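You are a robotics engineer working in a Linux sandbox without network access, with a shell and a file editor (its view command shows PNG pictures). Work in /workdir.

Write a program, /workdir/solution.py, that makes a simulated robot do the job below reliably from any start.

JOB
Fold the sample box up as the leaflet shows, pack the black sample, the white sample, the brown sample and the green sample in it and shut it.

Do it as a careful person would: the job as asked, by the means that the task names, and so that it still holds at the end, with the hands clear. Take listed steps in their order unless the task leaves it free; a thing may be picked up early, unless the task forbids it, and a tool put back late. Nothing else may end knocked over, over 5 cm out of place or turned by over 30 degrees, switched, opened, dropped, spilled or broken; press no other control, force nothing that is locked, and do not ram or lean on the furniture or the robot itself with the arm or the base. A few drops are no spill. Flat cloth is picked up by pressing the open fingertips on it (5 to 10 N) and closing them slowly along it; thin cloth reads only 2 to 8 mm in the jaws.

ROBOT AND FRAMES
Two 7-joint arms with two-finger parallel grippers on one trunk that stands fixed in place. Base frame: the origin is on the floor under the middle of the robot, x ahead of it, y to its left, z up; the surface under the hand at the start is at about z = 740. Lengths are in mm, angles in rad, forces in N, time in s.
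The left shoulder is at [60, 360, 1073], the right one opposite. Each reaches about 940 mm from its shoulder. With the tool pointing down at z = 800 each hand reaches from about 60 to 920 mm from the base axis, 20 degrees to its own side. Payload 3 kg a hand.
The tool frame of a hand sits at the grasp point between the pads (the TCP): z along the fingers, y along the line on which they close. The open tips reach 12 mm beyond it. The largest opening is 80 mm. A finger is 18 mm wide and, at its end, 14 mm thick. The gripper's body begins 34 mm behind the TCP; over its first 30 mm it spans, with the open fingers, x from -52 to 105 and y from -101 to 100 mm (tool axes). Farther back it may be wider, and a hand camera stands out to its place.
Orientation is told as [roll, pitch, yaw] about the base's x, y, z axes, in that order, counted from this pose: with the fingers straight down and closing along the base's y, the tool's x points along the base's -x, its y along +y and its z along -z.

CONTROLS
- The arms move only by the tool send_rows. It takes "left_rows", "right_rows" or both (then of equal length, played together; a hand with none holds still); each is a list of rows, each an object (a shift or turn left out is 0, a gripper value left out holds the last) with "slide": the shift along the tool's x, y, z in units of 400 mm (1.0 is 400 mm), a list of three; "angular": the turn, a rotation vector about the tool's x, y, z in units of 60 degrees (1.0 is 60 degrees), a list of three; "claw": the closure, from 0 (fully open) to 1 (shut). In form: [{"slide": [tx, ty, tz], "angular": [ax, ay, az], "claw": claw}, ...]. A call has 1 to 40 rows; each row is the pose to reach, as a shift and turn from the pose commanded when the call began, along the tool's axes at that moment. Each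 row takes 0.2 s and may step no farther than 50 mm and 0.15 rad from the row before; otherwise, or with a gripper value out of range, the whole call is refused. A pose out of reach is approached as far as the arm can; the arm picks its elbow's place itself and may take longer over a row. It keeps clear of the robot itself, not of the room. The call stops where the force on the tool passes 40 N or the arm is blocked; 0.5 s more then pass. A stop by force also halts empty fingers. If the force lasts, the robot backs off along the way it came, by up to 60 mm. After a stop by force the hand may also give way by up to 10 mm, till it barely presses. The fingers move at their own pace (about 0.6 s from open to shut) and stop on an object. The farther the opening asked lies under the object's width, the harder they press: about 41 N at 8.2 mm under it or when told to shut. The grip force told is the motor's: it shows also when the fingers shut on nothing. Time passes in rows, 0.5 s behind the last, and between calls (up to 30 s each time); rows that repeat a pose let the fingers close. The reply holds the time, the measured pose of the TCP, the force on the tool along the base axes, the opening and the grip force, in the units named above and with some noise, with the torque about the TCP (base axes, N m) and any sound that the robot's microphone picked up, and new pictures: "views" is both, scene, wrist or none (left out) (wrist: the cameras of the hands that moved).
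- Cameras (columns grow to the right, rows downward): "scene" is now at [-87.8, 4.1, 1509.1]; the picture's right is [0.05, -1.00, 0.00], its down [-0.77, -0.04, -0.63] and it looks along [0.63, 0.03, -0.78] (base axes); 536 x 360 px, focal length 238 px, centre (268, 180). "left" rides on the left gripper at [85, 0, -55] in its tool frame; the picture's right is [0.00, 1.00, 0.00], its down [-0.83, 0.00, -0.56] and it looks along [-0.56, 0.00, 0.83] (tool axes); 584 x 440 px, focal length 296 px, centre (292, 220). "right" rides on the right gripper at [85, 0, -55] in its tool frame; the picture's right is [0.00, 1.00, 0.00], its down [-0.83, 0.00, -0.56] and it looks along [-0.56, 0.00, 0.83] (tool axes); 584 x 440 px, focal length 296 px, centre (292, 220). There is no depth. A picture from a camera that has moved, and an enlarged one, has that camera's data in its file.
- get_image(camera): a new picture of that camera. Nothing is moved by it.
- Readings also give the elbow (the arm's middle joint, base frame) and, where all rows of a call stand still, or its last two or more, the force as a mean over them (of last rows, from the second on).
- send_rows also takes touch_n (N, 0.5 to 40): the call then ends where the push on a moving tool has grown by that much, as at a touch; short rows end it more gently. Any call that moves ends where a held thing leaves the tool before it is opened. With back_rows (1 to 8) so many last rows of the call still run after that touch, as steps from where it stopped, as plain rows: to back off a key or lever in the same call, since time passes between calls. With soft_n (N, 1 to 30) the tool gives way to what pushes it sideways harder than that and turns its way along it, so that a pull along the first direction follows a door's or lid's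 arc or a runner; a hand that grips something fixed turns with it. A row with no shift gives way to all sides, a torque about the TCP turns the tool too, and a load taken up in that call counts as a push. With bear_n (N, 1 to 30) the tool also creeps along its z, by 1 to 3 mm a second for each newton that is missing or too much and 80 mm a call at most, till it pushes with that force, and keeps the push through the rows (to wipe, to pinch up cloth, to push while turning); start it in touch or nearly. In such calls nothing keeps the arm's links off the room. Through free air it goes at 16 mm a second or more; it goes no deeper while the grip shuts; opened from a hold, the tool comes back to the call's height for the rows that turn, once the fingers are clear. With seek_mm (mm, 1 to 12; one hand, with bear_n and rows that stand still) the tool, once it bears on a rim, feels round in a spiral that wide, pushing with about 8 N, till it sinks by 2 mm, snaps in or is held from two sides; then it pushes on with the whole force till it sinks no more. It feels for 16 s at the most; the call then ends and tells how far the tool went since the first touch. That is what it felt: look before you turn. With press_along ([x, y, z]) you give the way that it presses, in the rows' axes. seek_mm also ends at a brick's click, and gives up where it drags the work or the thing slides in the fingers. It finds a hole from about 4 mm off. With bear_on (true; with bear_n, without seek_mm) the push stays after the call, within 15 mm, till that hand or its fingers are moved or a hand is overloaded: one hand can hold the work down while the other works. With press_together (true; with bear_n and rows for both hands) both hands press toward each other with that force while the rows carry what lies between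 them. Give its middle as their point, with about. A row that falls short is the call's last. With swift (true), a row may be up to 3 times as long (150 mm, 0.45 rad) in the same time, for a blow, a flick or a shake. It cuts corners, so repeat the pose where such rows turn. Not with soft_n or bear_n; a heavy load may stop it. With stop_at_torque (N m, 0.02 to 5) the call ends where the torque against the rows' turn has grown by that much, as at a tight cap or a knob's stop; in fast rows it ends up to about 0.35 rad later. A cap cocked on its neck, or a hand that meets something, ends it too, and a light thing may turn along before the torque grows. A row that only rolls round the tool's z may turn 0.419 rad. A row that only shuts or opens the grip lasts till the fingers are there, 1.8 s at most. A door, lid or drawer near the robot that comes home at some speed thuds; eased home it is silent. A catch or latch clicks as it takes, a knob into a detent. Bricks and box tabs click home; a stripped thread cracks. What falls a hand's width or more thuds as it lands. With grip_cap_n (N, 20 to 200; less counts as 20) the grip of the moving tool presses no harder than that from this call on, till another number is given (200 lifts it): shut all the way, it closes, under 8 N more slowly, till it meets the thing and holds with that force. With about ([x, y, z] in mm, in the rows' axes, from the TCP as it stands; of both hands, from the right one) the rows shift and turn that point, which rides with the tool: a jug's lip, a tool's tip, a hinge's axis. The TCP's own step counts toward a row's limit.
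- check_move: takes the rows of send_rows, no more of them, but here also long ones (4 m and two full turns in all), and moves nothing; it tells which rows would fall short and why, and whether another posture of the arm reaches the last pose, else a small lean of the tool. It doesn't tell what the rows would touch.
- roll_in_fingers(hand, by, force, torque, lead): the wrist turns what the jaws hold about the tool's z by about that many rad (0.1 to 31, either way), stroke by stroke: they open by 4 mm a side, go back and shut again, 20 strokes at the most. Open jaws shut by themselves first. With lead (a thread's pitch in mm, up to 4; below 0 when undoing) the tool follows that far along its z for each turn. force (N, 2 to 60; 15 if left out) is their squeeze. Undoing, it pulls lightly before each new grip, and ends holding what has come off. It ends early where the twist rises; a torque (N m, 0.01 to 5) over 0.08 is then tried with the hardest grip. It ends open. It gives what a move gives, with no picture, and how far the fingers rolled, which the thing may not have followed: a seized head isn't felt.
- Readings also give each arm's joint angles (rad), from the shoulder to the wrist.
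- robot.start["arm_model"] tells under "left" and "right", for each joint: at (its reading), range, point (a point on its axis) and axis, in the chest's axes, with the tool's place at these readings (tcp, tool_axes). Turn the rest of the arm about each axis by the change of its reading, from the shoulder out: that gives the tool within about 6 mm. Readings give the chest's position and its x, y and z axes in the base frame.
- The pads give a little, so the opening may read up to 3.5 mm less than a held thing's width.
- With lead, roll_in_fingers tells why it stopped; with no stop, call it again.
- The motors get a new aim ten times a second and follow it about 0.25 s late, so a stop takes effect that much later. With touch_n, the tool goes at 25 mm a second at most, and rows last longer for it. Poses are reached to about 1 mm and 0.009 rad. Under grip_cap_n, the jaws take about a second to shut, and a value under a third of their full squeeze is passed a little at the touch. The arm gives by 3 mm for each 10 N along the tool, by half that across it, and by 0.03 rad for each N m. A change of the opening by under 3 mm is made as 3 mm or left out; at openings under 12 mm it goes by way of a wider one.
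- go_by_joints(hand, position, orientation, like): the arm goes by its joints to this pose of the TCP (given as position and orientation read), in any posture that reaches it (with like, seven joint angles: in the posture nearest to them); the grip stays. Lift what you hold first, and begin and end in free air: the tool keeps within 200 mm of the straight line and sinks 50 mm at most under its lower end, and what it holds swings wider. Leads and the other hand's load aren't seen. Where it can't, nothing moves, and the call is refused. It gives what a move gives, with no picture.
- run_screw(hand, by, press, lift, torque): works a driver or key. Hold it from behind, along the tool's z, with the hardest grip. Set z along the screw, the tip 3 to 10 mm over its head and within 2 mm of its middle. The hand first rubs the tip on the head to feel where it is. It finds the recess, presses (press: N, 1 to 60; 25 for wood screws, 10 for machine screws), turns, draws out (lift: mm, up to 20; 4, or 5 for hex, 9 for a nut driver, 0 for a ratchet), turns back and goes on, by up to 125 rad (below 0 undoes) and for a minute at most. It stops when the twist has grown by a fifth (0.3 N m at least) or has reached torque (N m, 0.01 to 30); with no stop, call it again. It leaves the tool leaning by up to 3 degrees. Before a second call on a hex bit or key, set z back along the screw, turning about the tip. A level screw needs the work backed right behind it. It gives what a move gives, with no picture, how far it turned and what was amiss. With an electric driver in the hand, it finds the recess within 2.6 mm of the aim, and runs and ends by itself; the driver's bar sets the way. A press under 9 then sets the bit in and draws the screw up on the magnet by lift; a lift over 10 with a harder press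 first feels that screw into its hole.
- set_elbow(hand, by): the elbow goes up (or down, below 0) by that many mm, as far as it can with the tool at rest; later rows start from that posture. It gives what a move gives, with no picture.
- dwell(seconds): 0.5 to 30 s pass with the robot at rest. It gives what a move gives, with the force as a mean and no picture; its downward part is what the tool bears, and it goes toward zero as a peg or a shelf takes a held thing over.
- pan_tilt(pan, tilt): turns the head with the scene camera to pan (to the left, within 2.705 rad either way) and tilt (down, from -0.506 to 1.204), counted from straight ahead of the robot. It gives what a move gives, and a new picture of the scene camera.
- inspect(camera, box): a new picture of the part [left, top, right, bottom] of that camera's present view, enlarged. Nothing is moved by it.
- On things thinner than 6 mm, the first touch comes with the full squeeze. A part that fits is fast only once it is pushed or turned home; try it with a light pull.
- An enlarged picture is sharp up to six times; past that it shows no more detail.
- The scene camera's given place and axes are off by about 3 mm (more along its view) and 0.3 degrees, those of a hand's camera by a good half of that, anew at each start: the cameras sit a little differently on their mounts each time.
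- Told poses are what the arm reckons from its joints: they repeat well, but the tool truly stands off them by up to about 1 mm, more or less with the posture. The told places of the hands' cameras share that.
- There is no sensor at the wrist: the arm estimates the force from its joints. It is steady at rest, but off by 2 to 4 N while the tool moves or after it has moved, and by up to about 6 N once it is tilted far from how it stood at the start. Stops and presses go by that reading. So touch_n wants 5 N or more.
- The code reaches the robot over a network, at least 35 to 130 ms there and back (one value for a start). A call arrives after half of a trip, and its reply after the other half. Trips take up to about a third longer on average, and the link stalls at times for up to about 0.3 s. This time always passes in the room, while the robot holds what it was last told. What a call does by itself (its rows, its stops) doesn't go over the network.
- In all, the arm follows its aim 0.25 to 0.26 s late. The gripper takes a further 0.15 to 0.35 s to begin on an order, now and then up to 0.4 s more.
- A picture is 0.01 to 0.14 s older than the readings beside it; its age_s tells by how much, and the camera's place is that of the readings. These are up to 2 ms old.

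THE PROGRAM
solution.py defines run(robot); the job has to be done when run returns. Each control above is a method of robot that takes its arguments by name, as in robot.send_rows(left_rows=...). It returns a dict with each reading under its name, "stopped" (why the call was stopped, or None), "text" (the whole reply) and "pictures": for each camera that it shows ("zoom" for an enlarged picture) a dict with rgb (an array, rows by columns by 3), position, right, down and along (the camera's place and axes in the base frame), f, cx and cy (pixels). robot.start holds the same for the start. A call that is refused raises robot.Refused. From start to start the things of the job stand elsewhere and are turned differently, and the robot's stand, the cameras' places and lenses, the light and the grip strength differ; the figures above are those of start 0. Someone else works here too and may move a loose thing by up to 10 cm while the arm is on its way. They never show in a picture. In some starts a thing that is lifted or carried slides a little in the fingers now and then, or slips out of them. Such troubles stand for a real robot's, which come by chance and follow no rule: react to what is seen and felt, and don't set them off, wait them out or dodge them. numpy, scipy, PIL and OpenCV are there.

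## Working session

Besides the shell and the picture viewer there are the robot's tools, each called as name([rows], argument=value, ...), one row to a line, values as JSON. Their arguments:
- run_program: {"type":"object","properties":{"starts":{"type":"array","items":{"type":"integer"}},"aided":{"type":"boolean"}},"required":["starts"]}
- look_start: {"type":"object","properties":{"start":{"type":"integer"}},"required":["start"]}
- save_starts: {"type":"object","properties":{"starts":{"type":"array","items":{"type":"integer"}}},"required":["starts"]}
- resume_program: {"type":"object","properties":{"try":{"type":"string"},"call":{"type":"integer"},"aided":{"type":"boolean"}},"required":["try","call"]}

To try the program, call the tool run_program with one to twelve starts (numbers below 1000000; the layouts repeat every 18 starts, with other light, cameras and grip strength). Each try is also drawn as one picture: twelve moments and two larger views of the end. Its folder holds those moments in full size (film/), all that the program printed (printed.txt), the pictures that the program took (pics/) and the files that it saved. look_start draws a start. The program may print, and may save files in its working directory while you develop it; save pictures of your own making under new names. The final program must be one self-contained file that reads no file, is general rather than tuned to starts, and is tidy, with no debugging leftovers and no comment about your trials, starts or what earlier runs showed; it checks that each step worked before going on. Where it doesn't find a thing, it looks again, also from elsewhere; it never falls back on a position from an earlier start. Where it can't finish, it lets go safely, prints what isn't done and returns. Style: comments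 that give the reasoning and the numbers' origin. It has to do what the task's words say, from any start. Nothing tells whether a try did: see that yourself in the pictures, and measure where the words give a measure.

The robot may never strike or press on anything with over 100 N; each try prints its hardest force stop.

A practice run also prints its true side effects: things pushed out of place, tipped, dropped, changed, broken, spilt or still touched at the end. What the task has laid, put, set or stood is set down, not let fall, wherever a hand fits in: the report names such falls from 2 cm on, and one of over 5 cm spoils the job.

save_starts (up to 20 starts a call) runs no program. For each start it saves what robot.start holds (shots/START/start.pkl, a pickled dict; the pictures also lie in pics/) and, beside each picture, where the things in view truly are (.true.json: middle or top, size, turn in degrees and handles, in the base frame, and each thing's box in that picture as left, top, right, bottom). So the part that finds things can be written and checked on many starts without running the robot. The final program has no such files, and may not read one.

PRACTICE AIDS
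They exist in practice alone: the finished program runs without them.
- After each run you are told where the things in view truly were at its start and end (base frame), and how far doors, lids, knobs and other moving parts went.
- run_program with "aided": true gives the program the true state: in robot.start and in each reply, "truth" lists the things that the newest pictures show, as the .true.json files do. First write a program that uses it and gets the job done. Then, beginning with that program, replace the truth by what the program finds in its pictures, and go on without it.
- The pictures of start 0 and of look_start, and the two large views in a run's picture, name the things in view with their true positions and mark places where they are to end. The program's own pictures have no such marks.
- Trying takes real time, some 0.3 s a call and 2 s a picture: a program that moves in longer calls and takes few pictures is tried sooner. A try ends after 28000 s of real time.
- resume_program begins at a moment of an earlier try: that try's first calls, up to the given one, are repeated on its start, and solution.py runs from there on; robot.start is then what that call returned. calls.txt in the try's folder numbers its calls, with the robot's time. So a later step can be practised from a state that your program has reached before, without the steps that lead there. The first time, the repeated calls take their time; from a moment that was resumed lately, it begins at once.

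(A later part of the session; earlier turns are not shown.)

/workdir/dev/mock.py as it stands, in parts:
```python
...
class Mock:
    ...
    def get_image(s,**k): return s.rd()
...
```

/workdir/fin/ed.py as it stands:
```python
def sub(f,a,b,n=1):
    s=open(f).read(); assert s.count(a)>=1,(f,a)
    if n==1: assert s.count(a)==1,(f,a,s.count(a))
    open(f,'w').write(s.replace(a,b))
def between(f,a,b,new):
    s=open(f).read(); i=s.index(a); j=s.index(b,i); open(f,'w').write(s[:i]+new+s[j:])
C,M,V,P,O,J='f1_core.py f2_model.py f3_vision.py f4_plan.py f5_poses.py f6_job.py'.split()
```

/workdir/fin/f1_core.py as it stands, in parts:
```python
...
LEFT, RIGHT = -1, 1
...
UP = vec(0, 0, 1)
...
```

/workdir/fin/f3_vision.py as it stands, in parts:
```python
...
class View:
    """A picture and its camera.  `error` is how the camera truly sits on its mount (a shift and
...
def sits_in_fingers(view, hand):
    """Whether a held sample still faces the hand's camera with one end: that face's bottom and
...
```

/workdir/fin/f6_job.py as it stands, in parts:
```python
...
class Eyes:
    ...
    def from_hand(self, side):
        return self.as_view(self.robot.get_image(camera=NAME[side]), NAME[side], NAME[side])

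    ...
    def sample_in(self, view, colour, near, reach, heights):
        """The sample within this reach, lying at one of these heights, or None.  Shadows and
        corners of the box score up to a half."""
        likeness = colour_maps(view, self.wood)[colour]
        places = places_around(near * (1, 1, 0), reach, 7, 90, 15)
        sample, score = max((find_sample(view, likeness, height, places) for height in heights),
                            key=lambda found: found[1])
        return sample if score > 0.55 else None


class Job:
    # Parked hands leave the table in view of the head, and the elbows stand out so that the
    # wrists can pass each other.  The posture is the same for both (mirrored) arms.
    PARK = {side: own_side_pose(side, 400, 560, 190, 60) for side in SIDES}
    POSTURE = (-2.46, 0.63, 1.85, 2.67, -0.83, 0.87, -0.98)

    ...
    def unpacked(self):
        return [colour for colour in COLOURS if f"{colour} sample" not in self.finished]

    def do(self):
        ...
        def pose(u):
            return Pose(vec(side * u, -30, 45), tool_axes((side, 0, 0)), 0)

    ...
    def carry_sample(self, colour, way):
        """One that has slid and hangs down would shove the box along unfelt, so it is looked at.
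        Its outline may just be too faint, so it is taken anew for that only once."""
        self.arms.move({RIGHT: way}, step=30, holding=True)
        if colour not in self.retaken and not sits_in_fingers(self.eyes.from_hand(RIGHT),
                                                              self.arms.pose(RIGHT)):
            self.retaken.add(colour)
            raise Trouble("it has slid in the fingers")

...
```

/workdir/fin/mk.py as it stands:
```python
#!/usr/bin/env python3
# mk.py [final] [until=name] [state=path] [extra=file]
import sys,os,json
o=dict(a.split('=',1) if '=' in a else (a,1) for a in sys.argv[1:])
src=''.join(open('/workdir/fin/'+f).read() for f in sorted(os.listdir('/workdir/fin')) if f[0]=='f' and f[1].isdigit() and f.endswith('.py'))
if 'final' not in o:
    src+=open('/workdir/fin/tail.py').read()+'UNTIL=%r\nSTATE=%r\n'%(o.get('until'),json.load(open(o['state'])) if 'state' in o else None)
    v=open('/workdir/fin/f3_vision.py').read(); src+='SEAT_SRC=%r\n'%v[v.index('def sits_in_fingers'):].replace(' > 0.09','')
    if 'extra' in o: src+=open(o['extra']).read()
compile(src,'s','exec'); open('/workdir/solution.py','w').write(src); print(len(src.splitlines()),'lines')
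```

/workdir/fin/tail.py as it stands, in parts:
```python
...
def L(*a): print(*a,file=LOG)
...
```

```bash
cd /workdir/runs; grep -h "SEAT" 110_start120/log.txt 110_start112/log.txt | tr '\n' ';'; echo; awk '/STEP.*black sample/{f=1} f' 110_start120/log.txt | grep -v "LOOK\|AROUND\|go_by" | cut -c1-150 | head -75
```

```text
 SEAT #421 p111 False 0.05; SEAT #463 p122 False 0.03; SEAT #502 p133 False 0.02; SEAT #544 p144 False 0.02; SEAT #333 p87 False 0.02; SEAT #374 p98 False 0.02; SEAT #415 p109 False 0.02; SEAT #456 p120 False 0.03;
STEP #413 t=709 black sample ['right'] room 25 elbows (-25,535,1336) (-21,-528,1341)
  #414 712 send_ 9  R(147.0,-61.7,101.6) F(2,-1,-1) w59.6  
 SAMPLE #415 p110 black right reach 140 h12 0.74 (395,-272,102) err(2.7,0.2,0.0) z12 h3 0.66 (394,-267,101) err(-2.1,0.2,-1.0) z12
TAKE black -36
  #416 714 send_ 3  R(154.6,-62.6,63.1) F(2,-1,-0) w59.6  
  #417 719 send_ 19 {'touch_n': 10} R(153.0,-63.3,28.2) F(2,-0,-1) w59.6  
  #418 721 send_ 3 {'grip_cap_n': 200} R(153.0,-63.4,28.3) F(2,-1,1) w44.8  
  #419 722 send_ 3  R(152.8,-63.0,72.2) F(2,-2,-3) w44.8  
  #420 723 send_ 3  R(151.0,-20.2,71.9) F(2,-1,-1) w44.8  
 SEAT #421 p111 False 0.05
  #422 725 send_ 3  R(151.2,-20.1,127.3) F(3,0,-2) w44.8  
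  #423 726 send_ 2  R(189.8,-61.7,127.7) F(1,1,-3) w44.8  
  #424 735 send_ 40 {'touch_n': 6} R(190.0,-61.2,50.2) F(2,-0,-1) w44.8  
  #425 738 send_ 13 {'touch_n': 6} R(190.2,-61.1,28.0) F(2,-0,0) w44.8 STOP stopped in row 13 (right hand): the force on the tool changed by as much a
  #426 740 send_ 3  R(190.2,-61.0,28.0) F(2,0,-1) w53.8  
PRINT #426 Trouble with the black sample: it has slid in the fingers
  #427 742 send_ 6  R(190.1,-60.6,130.0) F(2,-1,-1) w53.8  
  #428 745 send_ 11  R(468.7,-109.7,190.0) F(4,2,-0) w0.0  
STEP #434 t=746 black sample ['right'] room 25 elbows (-25,535,1335) (-25,-535,1335)
  #435 749 send_ 8  R(183.7,-63.3,100.2) F(2,2,-1) w60.1  
 SAMPLE #436 p115 black right reach 140 h12 0.74 (403,-308,-77) err(-3.1,-0.5,0.0) z12 h3 0.71 (401,-304,-79) err(1.2,0.3,-2.0) z12
TAKE black 0
  #437 752 send_ 4  R(225.9,-61.6,61.9) F(2,-1,1) w60.1  
  #438 756 send_ 19 {'touch_n': 10} R(227.0,-60.7,27.1) F(2,1,-1) w60.1  
  #439 758 send_ 3 {'grip_cap_n': 200} R(227.1,-60.6,27.2) F(2,0,-1) w44.8  
  #440 760 send_ 3  R(227.0,-60.0,71.1) F(4,-1,-2) w44.8  
  #441 761 send_ 5  R(149.7,-21.9,70.8) F(2,-2,-3) w44.8  
  #442 763 send_ 7  R(-35.8,-21.7,70.8) F(4,-1,-2) w44.8  
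  #445 765 send_ 7 {'touch_n': 6} R(-36.1,-21.8,42.7) F(1,0,-2) w44.8  
  #446 769 send_ 16 {'touch_n': 6} R(-35.7,-19.5,18.3) F(5,-2,3) w44.8 STOP stopped in row 16 (right hand): the force on the tool changed by as much a
  #447 771 send_ 3  R(-35.7,-19.5,18.3) F(4,-1,1) w49.9  
  #448 773 send_ 4  R(-35.8,-18.4,90.0) F(2,-0,-2) w49.9  
  #449 777 send_ 14  R(468.9,-108.8,190.7) F(-0,1,-2) w0.0  
STEP #455 t=778 white sample ['right'] room 25 elbows (-25,535,1335) (-25,-535,1336)
  #456 781 send_ 9  R(150.2,19.4,98.8) F(2,1,1) w60.3  
 SAMPLE #457 p121 white right reach 140 h12 1.00 (472,-260,95) err(2.8,0.3,0.0) z12 h3 0.64 (472,-256,95) err(-0.9,1.3,0.0) z12
TAKE white 40
  #458 783 send_ 5  R(220.9,12.4,60.9) F(1,-0,-1) w60.3  
  #459 788 send_ 19 {'touch_n': 10} R(222.2,12.3,25.8) F(3,1,0) w60.3  
  #460 790 send_ 3 {'grip_cap_n': 200} R(222.2,12.3,25.8) F(3,0,1) w45.0  
  #461 791 send_ 3  R(222.4,11.8,69.4) F(2,-0,-3) w45.0  
  #462 792 send_ 5  R(149.7,-19.9,69.7) F(2,0,-3) w45.0  
 SEAT #463 p122 False 0.03
  #464 794 send_ 3  R(150.1,-19.3,125.2) F(2,1,-2) w45.0  
  #465 795 send_ 2  R(182.0,16.4,124.7) F(3,1,-2) w45.0  
  #466 804 send_ 40 {'touch_n': 6} R(181.9,16.2,48.1) F(3,-2,-2) w45.0  
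  #467 807 send_ 13 {'touch_n': 6} R(182.0,16.4,25.8) F(2,1,-0) w45.0 STOP stopped in row 13 (right hand): the force on the tool changed by as much as
  #468 808 send_ 3  R(181.9,16.4,25.8) F(2,1,-1) w54.0  
PRINT #468 Trouble with the white sample: it has slid in the fingers
  #469 810 send_ 6  R(181.7,15.9,129.9) F(2,2,-3) w54.0  
  #470 813 send_ 10  R(469.2,-110.8,188.9) F(2,0,-2) w0.0  
STEP #475 t=813 white sample ['right'] room 25 elbows (-25,536,1335) (-31,-543,1328)
  #476 816 send_ 10  R(110.0,22.4,99.9) F(2,3,-0) w60.5  
 SAMPLE #477 p126 white right reach 140 h12 1.00 (469,-218,95) err(1.0,0.6,1.0) z12 h3 0.73 (468,-216,-83) err(0.6,-0.1,3.0) z12
TAKE white 0
  #478 818 send_ 3  R(140.2,20.9,61.7) F(2,0,-0) w60.5  
  #479 822 send_ 19 {'touch_n': 10} R(139.5,20.8,26.9) F(2,0,0) w60.5  
  #480 824 send_ 3 {'grip_cap_n': 200} R(139.6,20.9,26.8) F(2,1,0) w45.2  
  #481 825 send_ 3  R(140.0,20.5,69.9) F(2,-0,-4) w45.2  
  #482 827 send_ 4  R(35.8,-19.8,71.0) F(4,-2,-2) w45.2  
  #485 829 send_ 7 {'touch_n': 6} R(35.3,-19.8,41.9) F(3,-1,-2) w45.2  
  #486 833 send_ 16 {'touch_n': 6} R(36.2,-19.9,17.5) F(2,-1,2) w45.0 STOP stopped in row 16 (right hand): the force on the tool changed by as much as
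  #487 834 send_ 3  R(36.2,-19.8,17.5) F(2,1,-0) w49.0  
  #488 836 send_ 4  R(37.1,-20.5,89.9) F(2,2,-0) w49.0  
  #489 840 send_ 14  R(469.1,-110.4,190.0) F(3,1,1) w0.0  
STEP #494 t=840 brown sample ['right'] room 25 elbows (-25,536,1335) (-39,-554,1316)
  #495 843 send_ 10  R(153.5,95.8,99.6) F(2,-1,-2) w59.6  
 SAMPLE #496 p132 brown right reach 140 h12 0.95 (549,-248,97) err(3.5,0.5,0.0) z12 h3 0.57 (549,-246,97) err(1.5,0.5,0.0) z12
TAKE brown 22
  #497 845 send_ 5  R(216.7,91.6,62.0) F(4,1,-2) w59.6  
  #498 850 send_ 19 {'touch_n': 10} R(216.4,92.3,26.8) F(2,1,0) w59.6  
  #499 851 send_ 3 {'grip_cap_n': 200} R(216.5,92.2,26.8) F(2,2,1) w44.8  
  #500 852 send_ 3  R(216.8,91.6,70.4) F(4,1,-3) w44.8  
  #501 854 send_ 5  R(150.4,47.1,70.5) F(1,1,-2) w44.8  
 SEAT #502 p133 False 0.02
```

```bash
cd /workdir/runs; grep -B22 -A6 "passed its limit" 110_start120/log.txt | cut -c1-170 | head -32; echo ......; grep -B12 -A8 "STOP.*passed its limit" 110_start112/log.txt | cut -c1-170
```

```text
  #189 351 send_ 2  R(57.6,41.7,62.6) F(2,-0,-1) w0.0  
  #190 354 send_ 9 {'touch_n': 12} R(57.8,42.5,20.7) F(2,0,0) w0.0  
  #191 356 send_ 7  R(57.9,42.4,15.4) F(6,-1,8) w0.0  
  #192 358 send_ 7 {'bear_n': 28, 'bear_on': True} R(57.7,42.5,15.2) F(11,-4,27) w0.0  
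  #193 359 send_ 3  L(-24.4,-187.2,61.3) F(-0,0,1) w40.0 pin28  
  #194 361 send_ 9 {'touch_n': 12} L(-24.1,-187.5,17.5) F(-1,-0,0) w40.0 pin27  
  #195 363 send_ 6  L(-24.2,-187.7,14.9) F(-2,-1,10) w39.8 pin27  
  #196 365 send_ 6  L(-24.9,-215.6,12.7) F(1,1,0) w40.0 pin27  
  #197 366 send_ 1  L(-24.3,-212.2,12.7) F(1,-0,0) w40.0 pin27  
  #198 367 send_ 1  L(-24.0,-209.8,12.7) F(-0,0,0) w40.0 pin27  
  #199 368 send_ 3  L(-23.7,-206.7,13.0) F(1,-5,1) w38.9 pin27  
  #200 369 send_ 2  L(-24.4,-206.3,13.0) F(1,-6,1) w38.5 pin26  
  #201 370 send_ 2  L(-24.5,-205.8,13.0) F(-0,-8,2) w38.2 pin26  
  #202 373 send_ 12 {'touch_n': 32} L(-25.0,-188.3,62.0) F(-1,-7,3) w38.2 pin28  
  #203 375 send_ 9  L(-24.6,-214.1,19.1) F(1,-0,1) w40.0 pin28  
 LOOK #205 p60 share (0.93) (425.1,28.6,-102.4) err (0.1,-1.4,-0.4) fw 7/6, wt nan/1, iw nan/1, ls 85/85, lfe 90/91, lbe 87/86, rs 81/82, rfe 89/89, rbe 91/90 cpu 0.1
  #206 384 send_ 38 {'touch_n': 32} L(-24.3,-97.8,59.2) F(-1,-1,4) w40.0 pin28  
 LOOK #208 p62 share (0.67) (425.6,28.9,-102.6) err (-0.4,-1.1,-0.6) fw 74/68, wt nan/68, iw nan/9, ls 85/85, lfe 90/91, lbe 87/86, rs 81/82, rfe 89/89, rbe 91/90 cpu 0.1
  #209 386 send_ 4 {'touch_n': 32} L(-23.6,-88.0,53.6) F(-1,-1,5) w36.5 pin28  
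  #210 387 send_ 3 {'touch_n': 32} L(-23.7,-82.8,47.0) F(1,-2,11) w33.8 pin28  
  #211 388 send_ 3 {'touch_n': 32} L(-23.7,-78.9,44.0) F(-1,-3,15) w33.3 pin28  
  #212 389 send_ 3 {'touch_n': 32} L(-23.6,-74.1,45.2) F(-2,-9,21) w37.1 pin27  
  #213 390 send_ 3 {'touch_n': 32} L(-23.7,-70.7,48.3) F(1,1,5) w38.2 pin2 STOP stopped in row 3 (left hand): the force on the tool passed its limit at 52 N (the readings
PRINT #213 Trouble with the front wall: stopped in row 3 (left hand): the force on the tool passed its limit at 52 N (the readings are from after the stop); the commanded
  #214 392 send_ 5  L(-24.1,-72.0,128.3) F(-1,1,0) w37.3 pin1  
  #215 393 send_ 4  R(58.1,43.4,36.0) F(0,1,-2) w0.0  
  #216 395 send_ 5  R(58.1,43.3,130.6) F(1,1,-2) w0.0  
  #217 399 send_ 18  L(-512.6,-140.3,190.2) F(1,-0,0) w0.0 R(580.6,102.8,190.5) F(2,2,-1) w0.0  
  #218 402 go_by  {'hand': 'left'} L(-512.8,-140.9,190.1) F(1,1,-0) w0.0 R(580.1,102.8,190.6) F(0,1,-1) w0.0  
 LOOK #219 p63 share (0.84) (430.5,28.9,-103.0) err (0.5,-0.1,-0.0) fw 50/68, wt nan/68, iw nan/9, ls 85/85, lfe 90/91, lbe 87/86, rs 81/82, rfe 89/89, rbe 91/90 cpu 0.1
......
STEP #468 t=835 green sample ['right'] room 12 elbows (-27,537,1333) (-36,-557,1315)
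  #469 838 send_ 11  R(175.3,132.2,100.0) F(0,-1,-0) w60.5  
 SAMPLE #470 p124 green right reach 140 h12 0.90 (582,-206,60) err(-0.3,-0.9,-1.0) z12 h3 0.71 (582,-208,62) err(0.9,-0.2,1.0) z12
TAKE green 0
  #471 840 send_ 3  R(198.9,115.0,61.3) F(1,-0,1) w60.5  
  #472 844 send_ 19 {'touch_n': 10} R(198.3,116.3,26.7) F(0,-1,0) w60.5  
  #473 846 send_ 3 {'grip_cap_n': 200} R(198.3,116.3,26.8) F(0,-0,1) w44.9  
  #474 847 send_ 3  R(198.1,115.5,71.0) F(0,-1,-2) w44.9  
  #475 849 send_ 7  R(150.2,47.0,71.2) F(1,-1,-2) w44.9  
  #476 851 send_ 4  R(36.5,47.5,71.5) F(-0,-0,-1) w44.9  
 LOOK #478 p126 share (0.78) (428.5,-34.5,-77.1) err (-0.5,0.5,-0.1) fw 90/89, wt 80/80, iw 99/99, flap 102/101, ls 82/89, lfe 90/90, lbe 88/87, lw 56/56, rs 84/89, rfe 9
  #479 853 send_ 7 {'touch_n': 6} R(36.8,48.2,43.1) F(0,1,-2) w44.9  
  #480 857 send_ 16 {'touch_n': 6} R(35.4,46.9,18.0) F(1,0,-0) w44.9 STOP stopped in row 16 (right hand): the force on the tool passed its limit at 40 N (the readings are
  #481 859 send_ 6  R(35.7,47.1,126.1) F(1,0,-2) w44.9  
  #482 860 send_ 6  R(198.2,115.7,126.2) F(-0,-1,-0) w44.9  
  #483 869 send_ 40 {'touch_n': 6} R(198.4,116.1,49.3) F(-0,-0,-1) w44.9  
  #484 872 send_ 13 {'touch_n': 6} R(197.5,115.8,27.4) F(1,-1,-0) w44.9 STOP stopped in row 13 (right hand): the force on the tool changed by as much as was asked; the co
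  #485 874 send_ 3  R(198.3,115.8,27.4) F(1,-0,1) w54.1  
PRINT #485 Trouble with the green sample: stopped in row 16 (right hand): the force on the tool passed its limit at 40 N (the readings are from after the stop); the comma
  #486 876 send_ 6  R(198.5,115.5,129.2) F(0,-1,1) w54.1  
  #487 880 send_ 13  R(505.8,-146.3,188.7) F(0,1,0) w0.0  
```

```bash
cd /workdir/fin; sed -n '/def front_step/,/# ---.* packing/p' f6_job.py; grep -n -A26 "^def hand_spheres" f*.py; grep -n -A22 "^def limb_spheres" f*.py
```

```text
    def front_step(self, worker):
        # The fingers stay between the two tabs, which begin at 38.
        rim = Rim((worker * 24, -81.5), (0, -1), 90.8, (worker, 0, 0), 40)
        away = vec(-worker * sin(35), cos(35), 0)
        pin = pin_pose(-worker * 58, 42, away)
        # Once it need not press any more, the other hand leans away to let the wrist pass.
        guard = pin._replace(axes=tool_axes(away, -sin(7) * away - cos(7) * UP))

        def work():
            self.come({worker: rim.at(rim.length + 7, 8), -worker: pin})
            self.pin(-worker, pin)
            self.roll_front(worker, rim)
            self.lock_front(worker, rim, guard)

        poses = [rim.at(rim.length + 10, 1), rim.at(rim.length - 20, 1), rim.at(55, 48),
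                 wall_pose(rim, (2.5, 26), 35, -20, 40), wall_pose(rim, (2.2, 21.5), 0, -18, 37),
                 wall_pose(rim, (2, 12), -8, -5, 10)]
        # The pinning arm passes the working one only with the box turned toward it.
        return Step("front wall", work, {worker: poses, -worker: [pin] * 5 + [guard]},
                    [(worker * 24, -150, 0)], yaws=(-92, -60) if worker == RIGHT else (-120, -88))

    def raise_strip(self, side, rim):
        """Lift the strip of the three front panels by friction on its cut edge, as for a single
        panel.  As long as the edge rides on the finger, the jaws read a little narrower."""
        slack = self.arms.opening(side)
        for newtons in (9, 11, 13):
            seated = self.seat(side, rim, newtons)
            if not seated:
                # The edge is off the table already.
                return self.go(side, [rim.at(98, 4), rim.at(98, 8)], step=8)
            reach, height = seated

            def on_arc(angle, radius):
                return rim.at(*(radius * ray(angle) + (0, height - 0.7)))

            self.go_freely(side, [on_arc(angle, reach) for angle in range(3, 37, 3)], newtons=32)
            carried = self.arms.opening(side) < slack - 0.15
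            self.go(side, [on_arc(angle, 87.6) for angle in (28, 20, 14)]
                    + [rim.at(98, 15), rim.at(98, 8)], step=8)
            if carried:
                return
        raise Trouble("its edge slips off the finger")

    def roll_front(self, worker, rim):
        """Roll the front wall up and the inner wall over and down, with the open hand.  The back
        of the inner finger lifts and pushes; then the pad of the outer one stands against the
        front wall while the inner one rakes the inner wall down."""
        gap = rim.gap

        def pushing(where, lean=0):
            return wall_pose(rim, where, lean, FINGER + gap / 2, gap)

        def astride(where, lean, opening):
            return wall_pose(rim, where, lean, -opening / 2, opening)

        def push(poses, hold=0):
            # The stiffest card resists with 28 N.
            self.go_freely(worker, poses, newtons=32, hold=hold)

        def look(held, free):
            """The box creeps a few mm under each push, and the fingers must find it to 2.  The
            front wall's angles are those at which it is held now, and would rest if let go."""
            self.eyes.angles["front wall"], rim.hinge[:2] = held, hinge
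            with contextlib.suppress(Trouble):
                self.eyes.look(hands=[-worker], within=[0])
            self.eyes.angles["front wall"] = free

        hinge, begun = rim.hinge[:2].copy(), self.eyes.angles["front wall"]
        if begun:
            self.lower(worker, pushing((98, 8)))
        else:
            self.raise_strip(worker, rim)
            self.eyes.angles.update({"wall top": None, "inner wall": None})
            look(7, 7)
        # Pushed from below its raised edge, the strip buckles at the wall's top first: the finger
        # stays 5 to 10 under the arc about that crease, and then carries the bent strip over.
        way = [pushing(where) for where in ((93, 8), (87, 9), (83, 20), (76.5, 34), (69, 44),
                                            (61, 51), (52, 55.5), (42.5, 57.5))]
        way += [pushing(wall_end(wall, 72, 36), wall - 18) for wall in (26, 34, 42, 50)]
        if begun < 45:
            push(way + [pushing(wall_end(wall, 72, 35), 35) for wall in (58, 66, 73)])
            look(74, 50)
            # The outer finger comes in low, lest it land on top of a wall that lags behind.
            push([astride((20, 34), 35, gap), astride((13, 32.5), 35, 36)])
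        else:
            # Rolled once before, the strip curls away under the inner finger: the outer one pushes.
            push(way + [astride((45, 26), 35, gap), astride((10, 28), 35, gap)])
            look(74, 50)
        # The wall top's crease has to take its whole bend first, or the tabs will hang too high.
        # For that the finger presses within about 20 of it, and the wall stays a little short of
        # upright: pressed against the ears it would swing them in, under the inner wall.
        push([astride((7.5, 30.5), 35, 32), astride((5, 26), 35, 32)])
        push([astride((3, 21.5), 30, 32)], 1)
        push([astride((2.5, 21.5), 20, 37)], 1)
        push([astride((2.5, 21.5), 0, 37)])
        # The hand moves before the jaws close, or the outer one would shove the box.
        for opening, z in ((33, 16.8), (29, 13.5), (25, 12.2)):
            pose = astride((3, z), 0, opening)
            push([pose._replace(gap=None), pose], 2)

    def lock_front(self, worker, rim, guard):
        """Squeeze the two walls together till the tabs click into the floor.  The tabs drag on
        the floor, so the hand rocks to walk them along, and the other hand only keeps the floor
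        from lifting."""
        floor = self.where(-worker)[2]
        self.arms.ease_off()
        self.go(-worker, [guard._replace(point=vec(*guard.point[:2], floor + 2))], step=4)
        clicks = self.arms.clicks

        def rock(lean):
            opening = self.arms.opening(worker)
            opening = max(opening - 2, 10) if opening > 12 else opening
            self.go(worker, [wall_pose(rim, (2, 12), lean, -opening / 2, 0)], turn=0.04,
                    grip_cap_n=200)

        for _ in range(12):
            for lean in (4, 8, 4, 0):
                rock(lean)
            # The walls may have left the jaws, or the inner one may lie across them.
            if not 2 * CARD < self.arms.opening(worker) < 26:
                break
            if self.arms.opening(worker) < 12:
                for lean in (-4, -8, -4, 0):
                    rock(lean)
            if self.arms.clicks - clicks >= 2:
                break
        opening = self.arms.opening(worker)
        self.go(worker, [wall_pose(rim, (2, 12), 0, -opening / 2, opening + 21)], hold=3)
        self.lift(worker, 110)
        if self.arms.clicks == clicks:
            raise Trouble("the tabs did not click")
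        self.eyes.angles.update({"front wall": 90, "wall top": 80, "inner wall": 99,
                                 "left front ear": 90, "right front ear": 90})
        self.eyes.look(hands=[worker], loose=["left side", "right side", "front wall"])

    # ----------------------------------------------------------------- packing
f2_model.py:109:def hand_spheres(pose):
f2_model.py-110-    """Spheres (x, y, z, radius) that cover a hand, from the robot's description and pictures."""
f2_model.py-111-    jaw = (pose.gap or 0) / 2
f2_model.py-112-    spheres = [(0, s * (jaw + 5), 3, 10) for s in SIDES]
f2_model.py-113-    spheres += [(0, s * (jaw + 13), -20, 15) for s in SIDES]
f2_model.py-114-    spheres += [(0, y, z, 28) for y in (-74, -37, 0, 37, 74) for z in (-60, -92)]
f2_model.py-115-    spheres += [(-35, 0, -53, 19), (55, 0, -80, 18), (86, 0, -58, 23), (0, -70, -128, 26),
f2_model.py-116-                (0, 70, -128, 26), (0, 0, -140, 48), (0, 0, -200, 50)]
f2_model.py-117-    spheres = np.array(spheres, float)
f2_model.py-118-    spheres[:, :3] = pose.point + spheres[:, :3] @ pose.axes.T
f2_model.py-119-    return spheres
f2_model.py-120-
f2_model.py-121-
f2_model.py-122-def hands_apart(one, other):
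f2_model.py-123-    one, other = hand_spheres(one)[:, None], hand_spheres(other)
f2_model.py-124-    return (np.linalg.norm((one - other)[..., :3], axis=-1) - (one + other)[..., 3]).min()
f2_model.py-125-
f2_model.py-126-
f2_model.py-127-def shoulder(side):
f2_model.py-128-    return vec(60, -360 * side, 1073)
f2_model.py-129-
f2_model.py-130-
f2_model.py-131-def limb_spheres(arms):
f2_model.py-132-    """Spheres that cover both arms, the hands and what they hold as they stand now, generously."""
f2_model.py-133-    spheres = []
f2_model.py-134-    for side in SIDES:
f2_model.py-135-        pose = arms.pose(side)._replace(gap=arms.opening(side))
f2_model.py:131:def limb_spheres(arms):
f2_model.py-132-    """Spheres that cover both arms, the hands and what they hold as they stand now, generously."""
f2_model.py-133-    spheres = []
f2_model.py-134-    for side in SIDES:
f2_model.py-135-        pose = arms.pose(side)._replace(gap=arms.opening(side))
f2_model.py-136-        joints = (shoulder(side), arms.reading(side, "elbow"), pose.point - 250 * pose.axes[:, 2])
f2_model.py-137-        spheres += [(*(a + t * (b - a)), 105) for a, b in zip(joints, joints[1:])
f2_model.py-138-                    for t in np.linspace(0, 1, 7)]
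f2_model.py-139-        spheres += list(hand_spheres(pose) + (0, 0, 0, 3))
f2_model.py-140-        if arms.holds_sample(side):
f2_model.py-141-            spheres += [(*(pose.point + pose.axes @ (x, y, 4)), 20)
f2_model.py-142-                        for x in (-28, 0, 28) for y in (-12, 12)]
f2_model.py-143-    return np.array(spheres)
```

```bash
cd /workdir/fin; python3 - <<'E'
import sys; sys.path.insert(0,'/workdir/fin')
from ed import *
sub(J,'''        return sample if score > 0.55 else None

''','''        return sample if score > 0.55 else None

    def sample_is_seated(self):
        picture = self.robot.get_image(camera="right")["pictures"]["right"]
        whole = View(picture, "right", self.errors["right"], limbs=np.zeros((0, 4)))
        return sits_in_fingers(whole, self.arms.pose(RIGHT))

''')
sub(J,'''        if colour not in self.retaken and not sits_in_fingers(self.eyes.from_hand(RIGHT),
                                                              self.arms.pose(RIGHT)):
''','''        if colour not in self.retaken and not self.eyes.sample_is_seated():
''')
E
cat > xs/hang.py <<'E'
def CUSTOM(job,P):
    take=job.take; offs={'white':43,'brown':-44}
    def take2(grip):
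        c=job.unpacked()[0]; d=offs.pop(c,0)
        L('TAKE',c,d)
        return take(grip._replace(point=grip.point+d*grip.axes[:,0]+(6 if d else 0)*UP))
    job.take=take2
    job.do()
E
./mk.py extra=xs/hang.py
```

```text
2207 lines
```

run_program(starts=[104,111,118], aided=true)

```text
start 104: the program ran to its end; ended at 904 s after 505 calls; force stops 0; side effects: none; picture: runs/111_start104/film.png
truly, at the start (base frame, mm): sample box middle [504.0, 33.0, 741.0], turned -96.0 degrees; sample middle [448.0, -221.0, 762.0], turned -91.0 degrees; sample box inside top [505.0, 33.0, 743.0], turned -96.0 degrees; sample middle [526.0, -227.0, 762.0], turned -98.0 degrees; sample middle [604.0, -233.0, 762.0], turned -96.0 degrees; sample middle [681.0, -239.0, 762.0], turned -89.0 degrees; sample box back wall middle [606.0, 23.0, 741.0], turned to -0.0 degrees (shut 90.0, open 0.0); sample board middle [565.0, -230.0, 746.0], turned -94.0 degrees; sample box lid middle [704.0, 13.0, 741.0], turned to 0.0 degrees (shut 90.0, open 0.0); sample box left back ear middle [618.0, 145.0, 741.0], turned to 0.0 degrees (shut 90.0, open 0.0); sample box right back ear middle [593.0, -99.0, 741.0], turned to 0.0 degrees (shut 90.0, open 0.0); sample box left lid wing middle [718.0, 126.0, 741.0], turned to 0.0 degrees (shut 90.0, open 0.0); sample box right lid wing middle [695.0, -100.0, 741.0], turned to 0.0 degrees (shut 90.0, open 0.0); sample box left side middle [516.0, 156.0, 741.0], turned to 0.0 degrees (shut 90.0, open 0.0); sample box right side middle [491.0, -89.0, 741.0], turned to 0.0 degrees (shut 90.0, open 0.0); sample box lid flap middle [797.0, 4.0, 741.0], turned to 0.0 degrees (shut 90.0, open 0.0)
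truly, at the end (base frame, mm): sample box inside top [438.0, 61.0, 743.0], turned -87.0 degrees; sample board middle [565.0, -230.0, 746.0], turned -94.0 degrees; sample box left side middle [431.0, 163.0, 763.0], turned to 89.8 degrees (shut 90.0, open 0.0); sample box left lid wing middle [434.0, 159.0, 765.0], turned to 87.5 degrees (shut 90.0, open 0.0)
truly, parts that move: sample box back wall turns from 90 (shut) to 0 (open) degrees: -0 at the start, -1 to 90.6 on the way, 90.6 at the end; sample box lid turns from 90 (shut) to 0 (open) degrees: 0 at the start, 0 to 91.5 on the way, 91.5 at the end; sample box left back ear turns from 90 (shut) to 0 (open) degrees: 0 at the start, -17.4 to 146.1 on the way, 90 at the end; sample box right back ear turns from 90 (shut) to 0 (open) degrees: 0 at the start, -22.6 to 149.8 on the way, 90.1 at the end; sample box left lid wing turns from 90 (shut) to 0 (open) degrees: 0 at the start, 0 to 102 on the way, 87.5 at the end; sample box right lid wing turns from 90 (shut) to 0 (open) degrees: 0 at the start, 0 to 102.6 on the way, 86.4 at the end; sample box left side turns from 90 (shut) to 0 (open) degrees: 0 at the start, 0 to 142.2 on the way, 89.8 at the end; sample box right side turns from 90 (shut) to 0 (open) degrees: 0 at the start, 0 to 144 on the way, 88.6 at the end
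Trouble with the white sample: it has slid in the fingers
Trouble with the brown sample: it has slid in the fingers

start 111: the program ran to its end; ended at 926 s after 528 calls; force stops 0; side effects: none; picture: runs/111_start111/film.png
truly, at the start (base frame, mm): sample box middle [504.0, 85.0, 741.0], turned -96.0 degrees; sample middle [681.0, -192.0, 762.0], turned 82.0 degrees; sample box inside top [505.0, 85.0, 743.0], turned -96.0 degrees; sample middle [605.0, -178.0, 762.0], turned 75.0 degrees; sample middle [528.0, -163.0, 762.0], turned 77.0 degrees; sample middle [452.0, -148.0, 762.0], turned 84.0 degrees; sample box left back ear middle [618.0, 197.0, 741.0], turned to 0.0 degrees (shut 90.0, open 0.0); sample box back wall middle [606.0, 75.0, 741.0], turned to -0.0 degrees (shut 90.0, open 0.0); sample box left side middle [516.0, 208.0, 741.0], turned to 0.0 degrees (shut 90.0, open 0.0); sample box left lid wing middle [718.0, 178.0, 741.0], turned to 0.0 degrees (shut 90.0, open 0.0); sample box lid middle [704.0, 65.0, 741.0], turned to 0.0 degrees (shut 90.0, open 0.0); sample board middle [567.0, -170.0, 746.0], turned 79.0 degrees; sample box right back ear middle [594.0, -47.0, 741.0], turned to 0.0 degrees (shut 90.0, open 0.0); sample box front wall middle [401.0, 95.0, 741.0], turned to -0.0 degrees (shut 90.0, open 0.0); sample box left front ear middle [411.0, 218.0, 741.0], turned to -0.0 degrees (shut 90.0, open 0.0); sample box right side middle [492.0, -38.0, 741.0], turned to 0.0 degrees (shut 90.0, open 0.0)
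truly, at the end (base frame, mm): sample box inside top [458.0, 20.0, 743.0], turned -78.0 degrees; box leaflet middle [728.0, 483.0, 873.0], turned -81.0 degrees
truly, parts that move: sample box left back ear turns from 90 (shut) to 0 (open) degrees: 0 at the start, -20.6 to 147.1 on the way, 90 at the end; sample box back wall turns from 90 (shut) to 0 (open) degrees: -0 at the start, -1.3 to 90.6 on the way, 90.6 at the end; sample box left side turns from 90 (shut) to 0 (open) degrees: 0 at the start, 0 to 143.3 on the way, 90 at the end; sample box left lid wing turns from 90 (shut) to 0 (open) degrees: 0 at the start, 0 to 101.5 on the way, 87.5 at the end; sample box lid turns from 90 (shut) to 0 (open) degrees: 0 at the start, 0 to 92.1 on the way, 92.1 at the end; sample box right back ear turns from 90 (shut) to 0 (open) degrees: 0 at the start, -19.8 to 152.9 on the way, 90.1 at the end; sample box front wall turns from 90 (shut) to 0 (open) degrees: -0 at the start, -0 to 90.9 on the way, 89.4 at the end; sample box left front ear turns from 90 (shut) to 0 (open) degrees: -0 at the start, -20.7 to 148.1 on the way, 89.6 at the end
Trouble with the front wall: a hand cannot reach its place
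Trouble with the black sample: stopped in row 3 (right hand): the held thing left the tool; the commanded pose is now the measured one
Trouble with the white sample: it has slid in the fingers
Trouble with the brown sample: it has slid in the fingers

start 118: the program ran to its end; ended at 1079 s after 599 calls; force stops 0; side effects: none; picture: runs/111_start118/film.png
truly, at the start (base frame, mm): sample box middle [567.0, 161.0, 741.0], turned -87.0 degrees; sample middle [600.0, -70.0, 762.0], turned -96.0 degrees; sample box inside top [569.0, 161.0, 743.0], turned -87.0 degrees; sample middle [677.0, -82.0, 762.0], turned -103.0 degrees; sample middle [755.0, -94.0, 762.0], turned -101.0 degrees; sample middle [832.0, -106.0, 762.0], turned -94.0 degrees; sample box front wall middle [464.0, 156.0, 741.0], turned to -0.0 degrees (shut 90.0, open 0.0); sample box wall top middle [439.0, 155.0, 741.0], turned to -0.0 degrees (shut 90.0, open 0.0); sample box inner wall middle [415.0, 153.0, 741.0], turned to 0.0 degrees (shut 90.0, open 0.0); sample box left front ear middle [456.0, 278.0, 741.0], turned to -0.0 degrees (shut 90.0, open 0.0); sample box left side middle [561.0, 284.0, 741.0], turned to 0.0 degrees (shut 90.0, open 0.0); sample box right front ear middle [468.0, 33.0, 741.0], turned to -0.0 degrees (shut 90.0, open 0.0); sample box right side middle [573.0, 38.0, 741.0], turned to 0.0 degrees (shut 90.0, open 0.0); sample box back wall middle [670.0, 165.0, 741.0], turned to -0.0 degrees (shut 90.0, open 0.0); sample box left back ear middle [664.0, 288.0, 741.0], turned to 0.0 degrees (shut 90.0, open 0.0); sample box right back ear middle [676.0, 43.0, 741.0], turned to 0.0 degrees (shut 90.0, open 0.0)
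truly, at the end (base frame, mm): sample box middle [451.0, 143.0, 741.0], turned -92.0 degrees; sample middle [433.0, 185.0, 753.0], turned -91.0 degrees; sample box inside top [452.0, 143.0, 743.0], turned -92.0 degrees; sample middle [430.0, 101.0, 753.0], turned -92.0 degrees; sample middle [499.0, 139.0, 753.0], turned -92.0 degrees; sample middle [833.0, -103.0, 762.0], turned -94.0 degrees; sample box left side middle [453.0, 244.0, 763.0], turned to 90.1 degrees (shut 90.0, open 0.0); sample box left back ear middle [531.0, 218.0, 763.0], turned to 89.5 degrees (shut 90.0, open 0.0); box leaflet middle [802.0, 545.0, 873.0], turned -78.0 degrees; sample box wall top middle [372.0, 145.0, 785.0], turned to 80.4 degrees (shut 90.0, open 0.0); sample box left lid wing middle [658.0, 242.0, 756.0], turned to 60.7 degrees (shut 90.0, open 0.0); sample box inner wall middle [376.0, 145.0, 765.0], turned to 98.5 degrees (shut 90.0, open 0.0); sample box front wall middle [369.0, 145.0, 763.0], turned to 89.4 degrees (shut 90.0, open 0.0)
truly, parts that move: sample box front wall turns from 90 (shut) to 0 (open) degrees: -0 at the start, -0 to 90.7 on the way, 89.4 at the end; sample box wall top turns from 90 (shut) to 0 (open) degrees: -0 at the start, -0 to 98.6 on the way, 80.4 at the end; sample box inner wall turns from 90 (shut) to 0 (open) degrees: 0 at the start, 0 to 110.1 on the way, 98.5 at the end; sample box left front ear turns from 90 (shut) to 0 (open) degrees: -0 at the start, -20 to 144.8 on the way, 89.6 at the end; sample box left side turns from 90 (shut) to 0 (open) degrees: 0 at the start, 0 to 143.1 on the way, 90.1 at the end; sample box right front ear turns from 90 (shut) to 0 (open) degrees: -0 at the start, -16.9 to 150.1 on the way, 89.5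 at the end; sample box right side turns from 90 (shut) to 0 (open) degrees: 0 at the start, 0 to 141.9 on the way, 88.7 at the end; sample box back wall turns from 90 (shut) to 0 (open) degrees: -0 at the start, -1 to 0.6 on the way, 0 at the end
Trouble with the left wing: a hand cannot reach its place
Trouble with the white sample: it has slid in the fingers
Trouble with the green sample: it did not go down to the floor
Trouble with the green sample: a hand cannot reach its place
Trouble with the green sample: a hand cannot reach its place
Trouble with the green sample: it did not go down to the floor
Trouble with the green sample: it did not go down between the walls
```

```bash
cd /workdir/runs; for s in 104 111 118; do grep -h "SEAT\|TAKE" 111_start$s/log.txt | tr '\n' ';' | sed 's/ SEAT #[0-9]* //g'; echo; done; awk '/STEP.*brown sample/{f=1} f' 111_start118/log.txt | grep -v "LOOK\|AROUND\|go_by" | cut -c1-150 | head -84
```

```text
TAKE black 0;p91 True 0.41;p92 True 0.64;TAKE white 43;p99 False 0.03;TAKE white 0;TAKE brown -44;p110 False 0.07;TAKE brown 0;TAKE green 0;p122 True 0.39;p123 True 0.31;
TAKE black 0;TAKE black 0;p102 True 0.40;p103 True 0.56;TAKE white 43;p113 False 0.05;TAKE white 0;TAKE brown -44;p124 False 0.08;TAKE brown 0;TAKE green 0;p139 True 0.42;p140 True 0.58;
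TAKE black 0;p102 True 0.43;p103 True 0.80;TAKE white 43;p110 False 0.05;TAKE white 0;TAKE brown -44;p121 True 0.09;p122 True 0.10;TAKE green 0;p129 True 0.42;p130 True 0.32;TAKE green 0;p146 True 0.44;p147 True 0.20;TAKE green 0;p157 True 0.40;p158 True 0.35;
STEP #479 t=869 brown sample ['right'] room 22 elbows (-25,537,1334) (-25,-535,1335)
  #480 873 send_ 15  R(194.6,316.4,101.7) F(1,1,-0) w59.7  
 SAMPLE #481 p120 brown right reach 140 h12 0.90 (754,-95,79) err(1.5,-0.7,0.0) z12 h3 0.57 (753,-94,79) err(0.3,-1.6,0.0) z12
TAKE brown -44
  #482 875 send_ 3  R(191.6,317.9,62.7) F(-0,0,-0) w59.7  
  #483 879 send_ 16 {'touch_n': 10} R(189.9,317.3,34.1) F(-1,2,-0) w59.7  
  #484 880 send_ 3 {'grip_cap_n': 200} R(189.8,317.3,34.1) F(-1,3,-0) w44.8  
  #485 882 send_ 3  R(190.1,317.6,71.7) F(-2,2,-3) w44.8  
  #486 884 send_ 11  R(150.3,48.8,71.7) F(-1,1,-1) w44.8  
 SEAT #487 p121 True 0.09
  #488 887 send_ 7  R(-35.8,48.9,71.4) F(-0,1,-1) w44.8  
 SEAT #489 p122 True 0.10
  #492 889 send_ 7 {'touch_n': 6} R(-35.6,49.4,43.0) F(1,1,-1) w44.8  
  #493 892 send_ 16 {'touch_n': 6} R(-36.6,48.2,24.9) F(-0,-0,1) w44.8 STOP stopped in row 14 (right hand): the force on the tool changed by as much a
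  #494 895 send_ 3  R(-35.6,48.7,25.0) F(-0,-0,0) w49.8  
  #495 896 send_ 4  R(-35.9,48.6,89.6) F(-1,2,-0) w49.8  
  #496 901 send_ 22  R(704.5,-29.5,188.7) F(-1,1,-1) w0.0  
 SAMPLE #500 p127 green scene reach 21 h12 0.56 (829,-105,87) err(-0.7,-3.3,1.0) z12
STEP #502 t=902 green sample ['right'] room 22 elbows (-25,537,1334) (-25,-537,1334)
  #503 907 send_ 16  R(203.3,389.0,102.9) F(-1,0,-0) w60.0  
 SAMPLE #504 p128 green right reach 140 h12 0.88 (831,-107,-94) err(-1.2,0.4,0.0) z12 h3 0.55 (831,-103,-94) err(2.8,0.8,0.0) z12
TAKE green 0
  #505 909 send_ 4  R(235.2,390.9,63.6) F(-0,2,0) w60.0  
  #506 913 send_ 17 {'touch_n': 10} R(233.7,388.7,32.5) F(-0,1,-0) w60.0  
  #507 915 send_ 3 {'grip_cap_n': 200} R(233.6,388.8,32.5) F(-1,2,-0) w45.6  
  #508 916 send_ 3  R(233.7,388.6,71.5) F(-1,1,-3) w45.6  
  #509 919 send_ 13  R(151.5,50.4,70.7) F(-0,2,-2) w45.6  
 SEAT #510 p129 True 0.42
  #511 921 send_ 4  R(36.7,51.6,71.1) F(-1,2,-2) w45.6  
 SEAT #512 p130 True 0.32
  #515 923 send_ 7 {'touch_n': 6} R(36.1,51.5,44.6) F(-3,1,2) w45.2  
  #516 925 send_ 16 {'touch_n': 6} R(35.9,48.1,41.7) F(-2,1,-0) w44.8 STOP stopped in row 5 (right hand): the force on the tool changed by as much as 
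  #517 926 send_ 5  R(36.8,49.2,125.6) F(-2,0,-2) w44.8  
  #518 930 send_ 14  R(234.4,389.1,123.4) F(1,1,-3) w44.8  
  #519 939 send_ 40 {'touch_n': 6} R(234.6,388.3,46.7) F(0,1,-2) w44.8  
  #520 941 send_ 11 {'touch_n': 6} R(235.2,388.0,34.4) F(-1,0,-1) w44.8 STOP stopped in row 9 (right hand): the force on the tool changed by as much a
  #521 943 send_ 3  R(234.7,387.9,34.4) F(-1,-0,1) w54.0  
PRINT #521 Trouble with the green sample: it did not go down to the floor
  #522 944 send_ 5  R(234.0,388.3,130.1) F(-1,0,-1) w54.0  
  #523 949 send_ 19  R(702.4,-30.2,191.8) F(0,2,-1) w0.0  
 SAMPLE #526 p135 green scene reach 21 h12 0.52 (830,-107,-96) err(0.2,2.9,-1.0) z12
 SAMPLE #527 p136 green scene reach 316 h3 0.47 (840,-109,-92) err(-1.3,-7.0,3.0) z12
STEP #529 t=949 green sample ['right'] room 22 elbows (-26,538,1333) (-29,-542,1329)
  #530 955 send_ 16  R(206.6,387.3,103.6) F(-2,2,0) w59.7  right hand out of reach, approached as far as the arm can: row 15 (row 15: the arm is stret
PRINT #530 Trouble with the green sample: a hand cannot reach its place
  #531 956 send_ 2  R(207.8,387.5,128.8) F(-0,1,-1) w59.7  
  #532 962 send_ 19  R(703.6,-30.5,189.9) F(-1,1,0) w0.0  
 SAMPLE #536 p139 green scene reach 21 h12 0.52 (830,-106,85) err(-0.9,-2.9,0.0) z12
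 SAMPLE #537 p140 green scene reach 316 h3 0.48 (841,-108,-96) err(0.0,-8.3,-1.0) z12
STEP #539 t=966 green sample ['right'] room 22 elbows (-26,538,1333) (-25,-536,1335)
  #540 972 send_ 16  R(206.5,386.2,102.2) F(-1,1,-1) w59.7  right hand out of reach, approached as far as the arm can: row 15 (row 15: the arm is stre
PRINT #540 Trouble with the green sample: a hand cannot reach its place
  #541 973 send_ 2  R(206.9,386.4,129.0) F(-1,1,-2) w59.7  
  #542 979 send_ 19  R(702.2,-30.7,189.0) F(-1,1,0) w0.0  
 SAMPLE #546 p143 green scene reach 21 h12 0.53 (830,-106,-94) err(1.0,2.9,1.0) z12
 SAMPLE #547 p144 green scene reach 316 h3 0.48 (842,-107,87) err(-0.3,8.9,2.0) z12
STEP #549 t=980 green sample ['right'] room 22 elbows (-26,538,1333) (-25,-537,1334)
  #550 986 send_ 16  R(206.1,389.3,102.9) F(-1,0,-0) w60.4  
 SAMPLE #551 p145 green right reach 140 h12 0.84 (832,-107,85) err(-0.4,-1.3,0.0) z12 h3 0.66 (834,-100,-97) err(7.3,-0.6,-2.0) z12
TAKE green 0
  #552 988 send_ 5  R(232.9,389.0,62.7) F(-1,1,-0) w60.4  
  #553 992 send_ 17 {'touch_n': 10} R(233.3,389.1,31.8) F(0,0,0) w60.4  
  #554 994 send_ 3 {'grip_cap_n': 200} R(233.5,389.0,31.6) F(-0,-1,1) w45.6  
  #555 995 send_ 3  R(233.4,389.3,71.4) F(-0,0,-2) w45.6  
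  #556 999 send_ 14  R(150.9,47.3,70.0) F(-0,-0,-1) w45.6  
 SEAT #557 p146 True 0.44
  #558 1000 send_ 4  R(36.8,48.6,69.5) F(-0,0,-1) w45.6  
 SEAT #559 p147 True 0.20
  #565 1003 send_ 7 {'touch_n': 6} R(36.0,48.2,43.1) F(-0,-1,2) w45.2  
  #566 1005 send_ 16 {'touch_n': 6} R(36.0,49.2,42.8) F(-0,1,-0) w45.2 STOP stopped in row 3 (right hand): the force on the tool changed by as much as
  #567 1006 send_ 5  R(36.3,49.2,126.1) F(-0,1,-2) w44.8  
  #568 1010 send_ 14  R(233.2,389.0,123.4) F(-1,1,-2) w44.8  
  #569 1019 send_ 40 {'touch_n': 6} R(233.1,388.7,47.2) F(-0,1,-1) w44.8  
  #570 1021 send_ 11 {'touch_n': 6} R(233.0,388.4,33.2) F(-0,2,-1) w45.2 STOP stopped in row 11 (right hand): the force on the tool changed by as much
  #571 1023 send_ 3  R(233.0,388.5,33.2) F(-0,2,0) w54.0  
PRINT #571 Trouble with the green sample: it did not go down to the floor
  #572 1025 send_ 5  R(233.9,388.5,129.9) F(-1,-0,-2) w54.0  
  #573 1030 send_ 19  R(704.2,-33.1,187.9) F(-1,1,-0) w0.0  
 SAMPLE #577 p155 green scene reach 21 h12 0.55 (829,-106,-96) err(-1.2,3.4,-1.0) z12
STEP #579 t=1033 green sample ['right'] room 22 elbows (-26,538,1333) (-25,-535,1335)
  #580 1038 send_ 16  R(201.9,388.0,102.1) F(-1,1,1) w60.4  
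 SAMPLE #581 p156 green right reach 140 h12 0.89 (832,-106,-95) err(-0.9,0.8,0.0) z12 h3 0.60 (834,-103,84) err(-1.9,1.3,-1.0) z12
TAKE green 0
  #582 1039 send_ 3  R(231.6,388.7,61.5) F(-0,2,0) w60.4  
```

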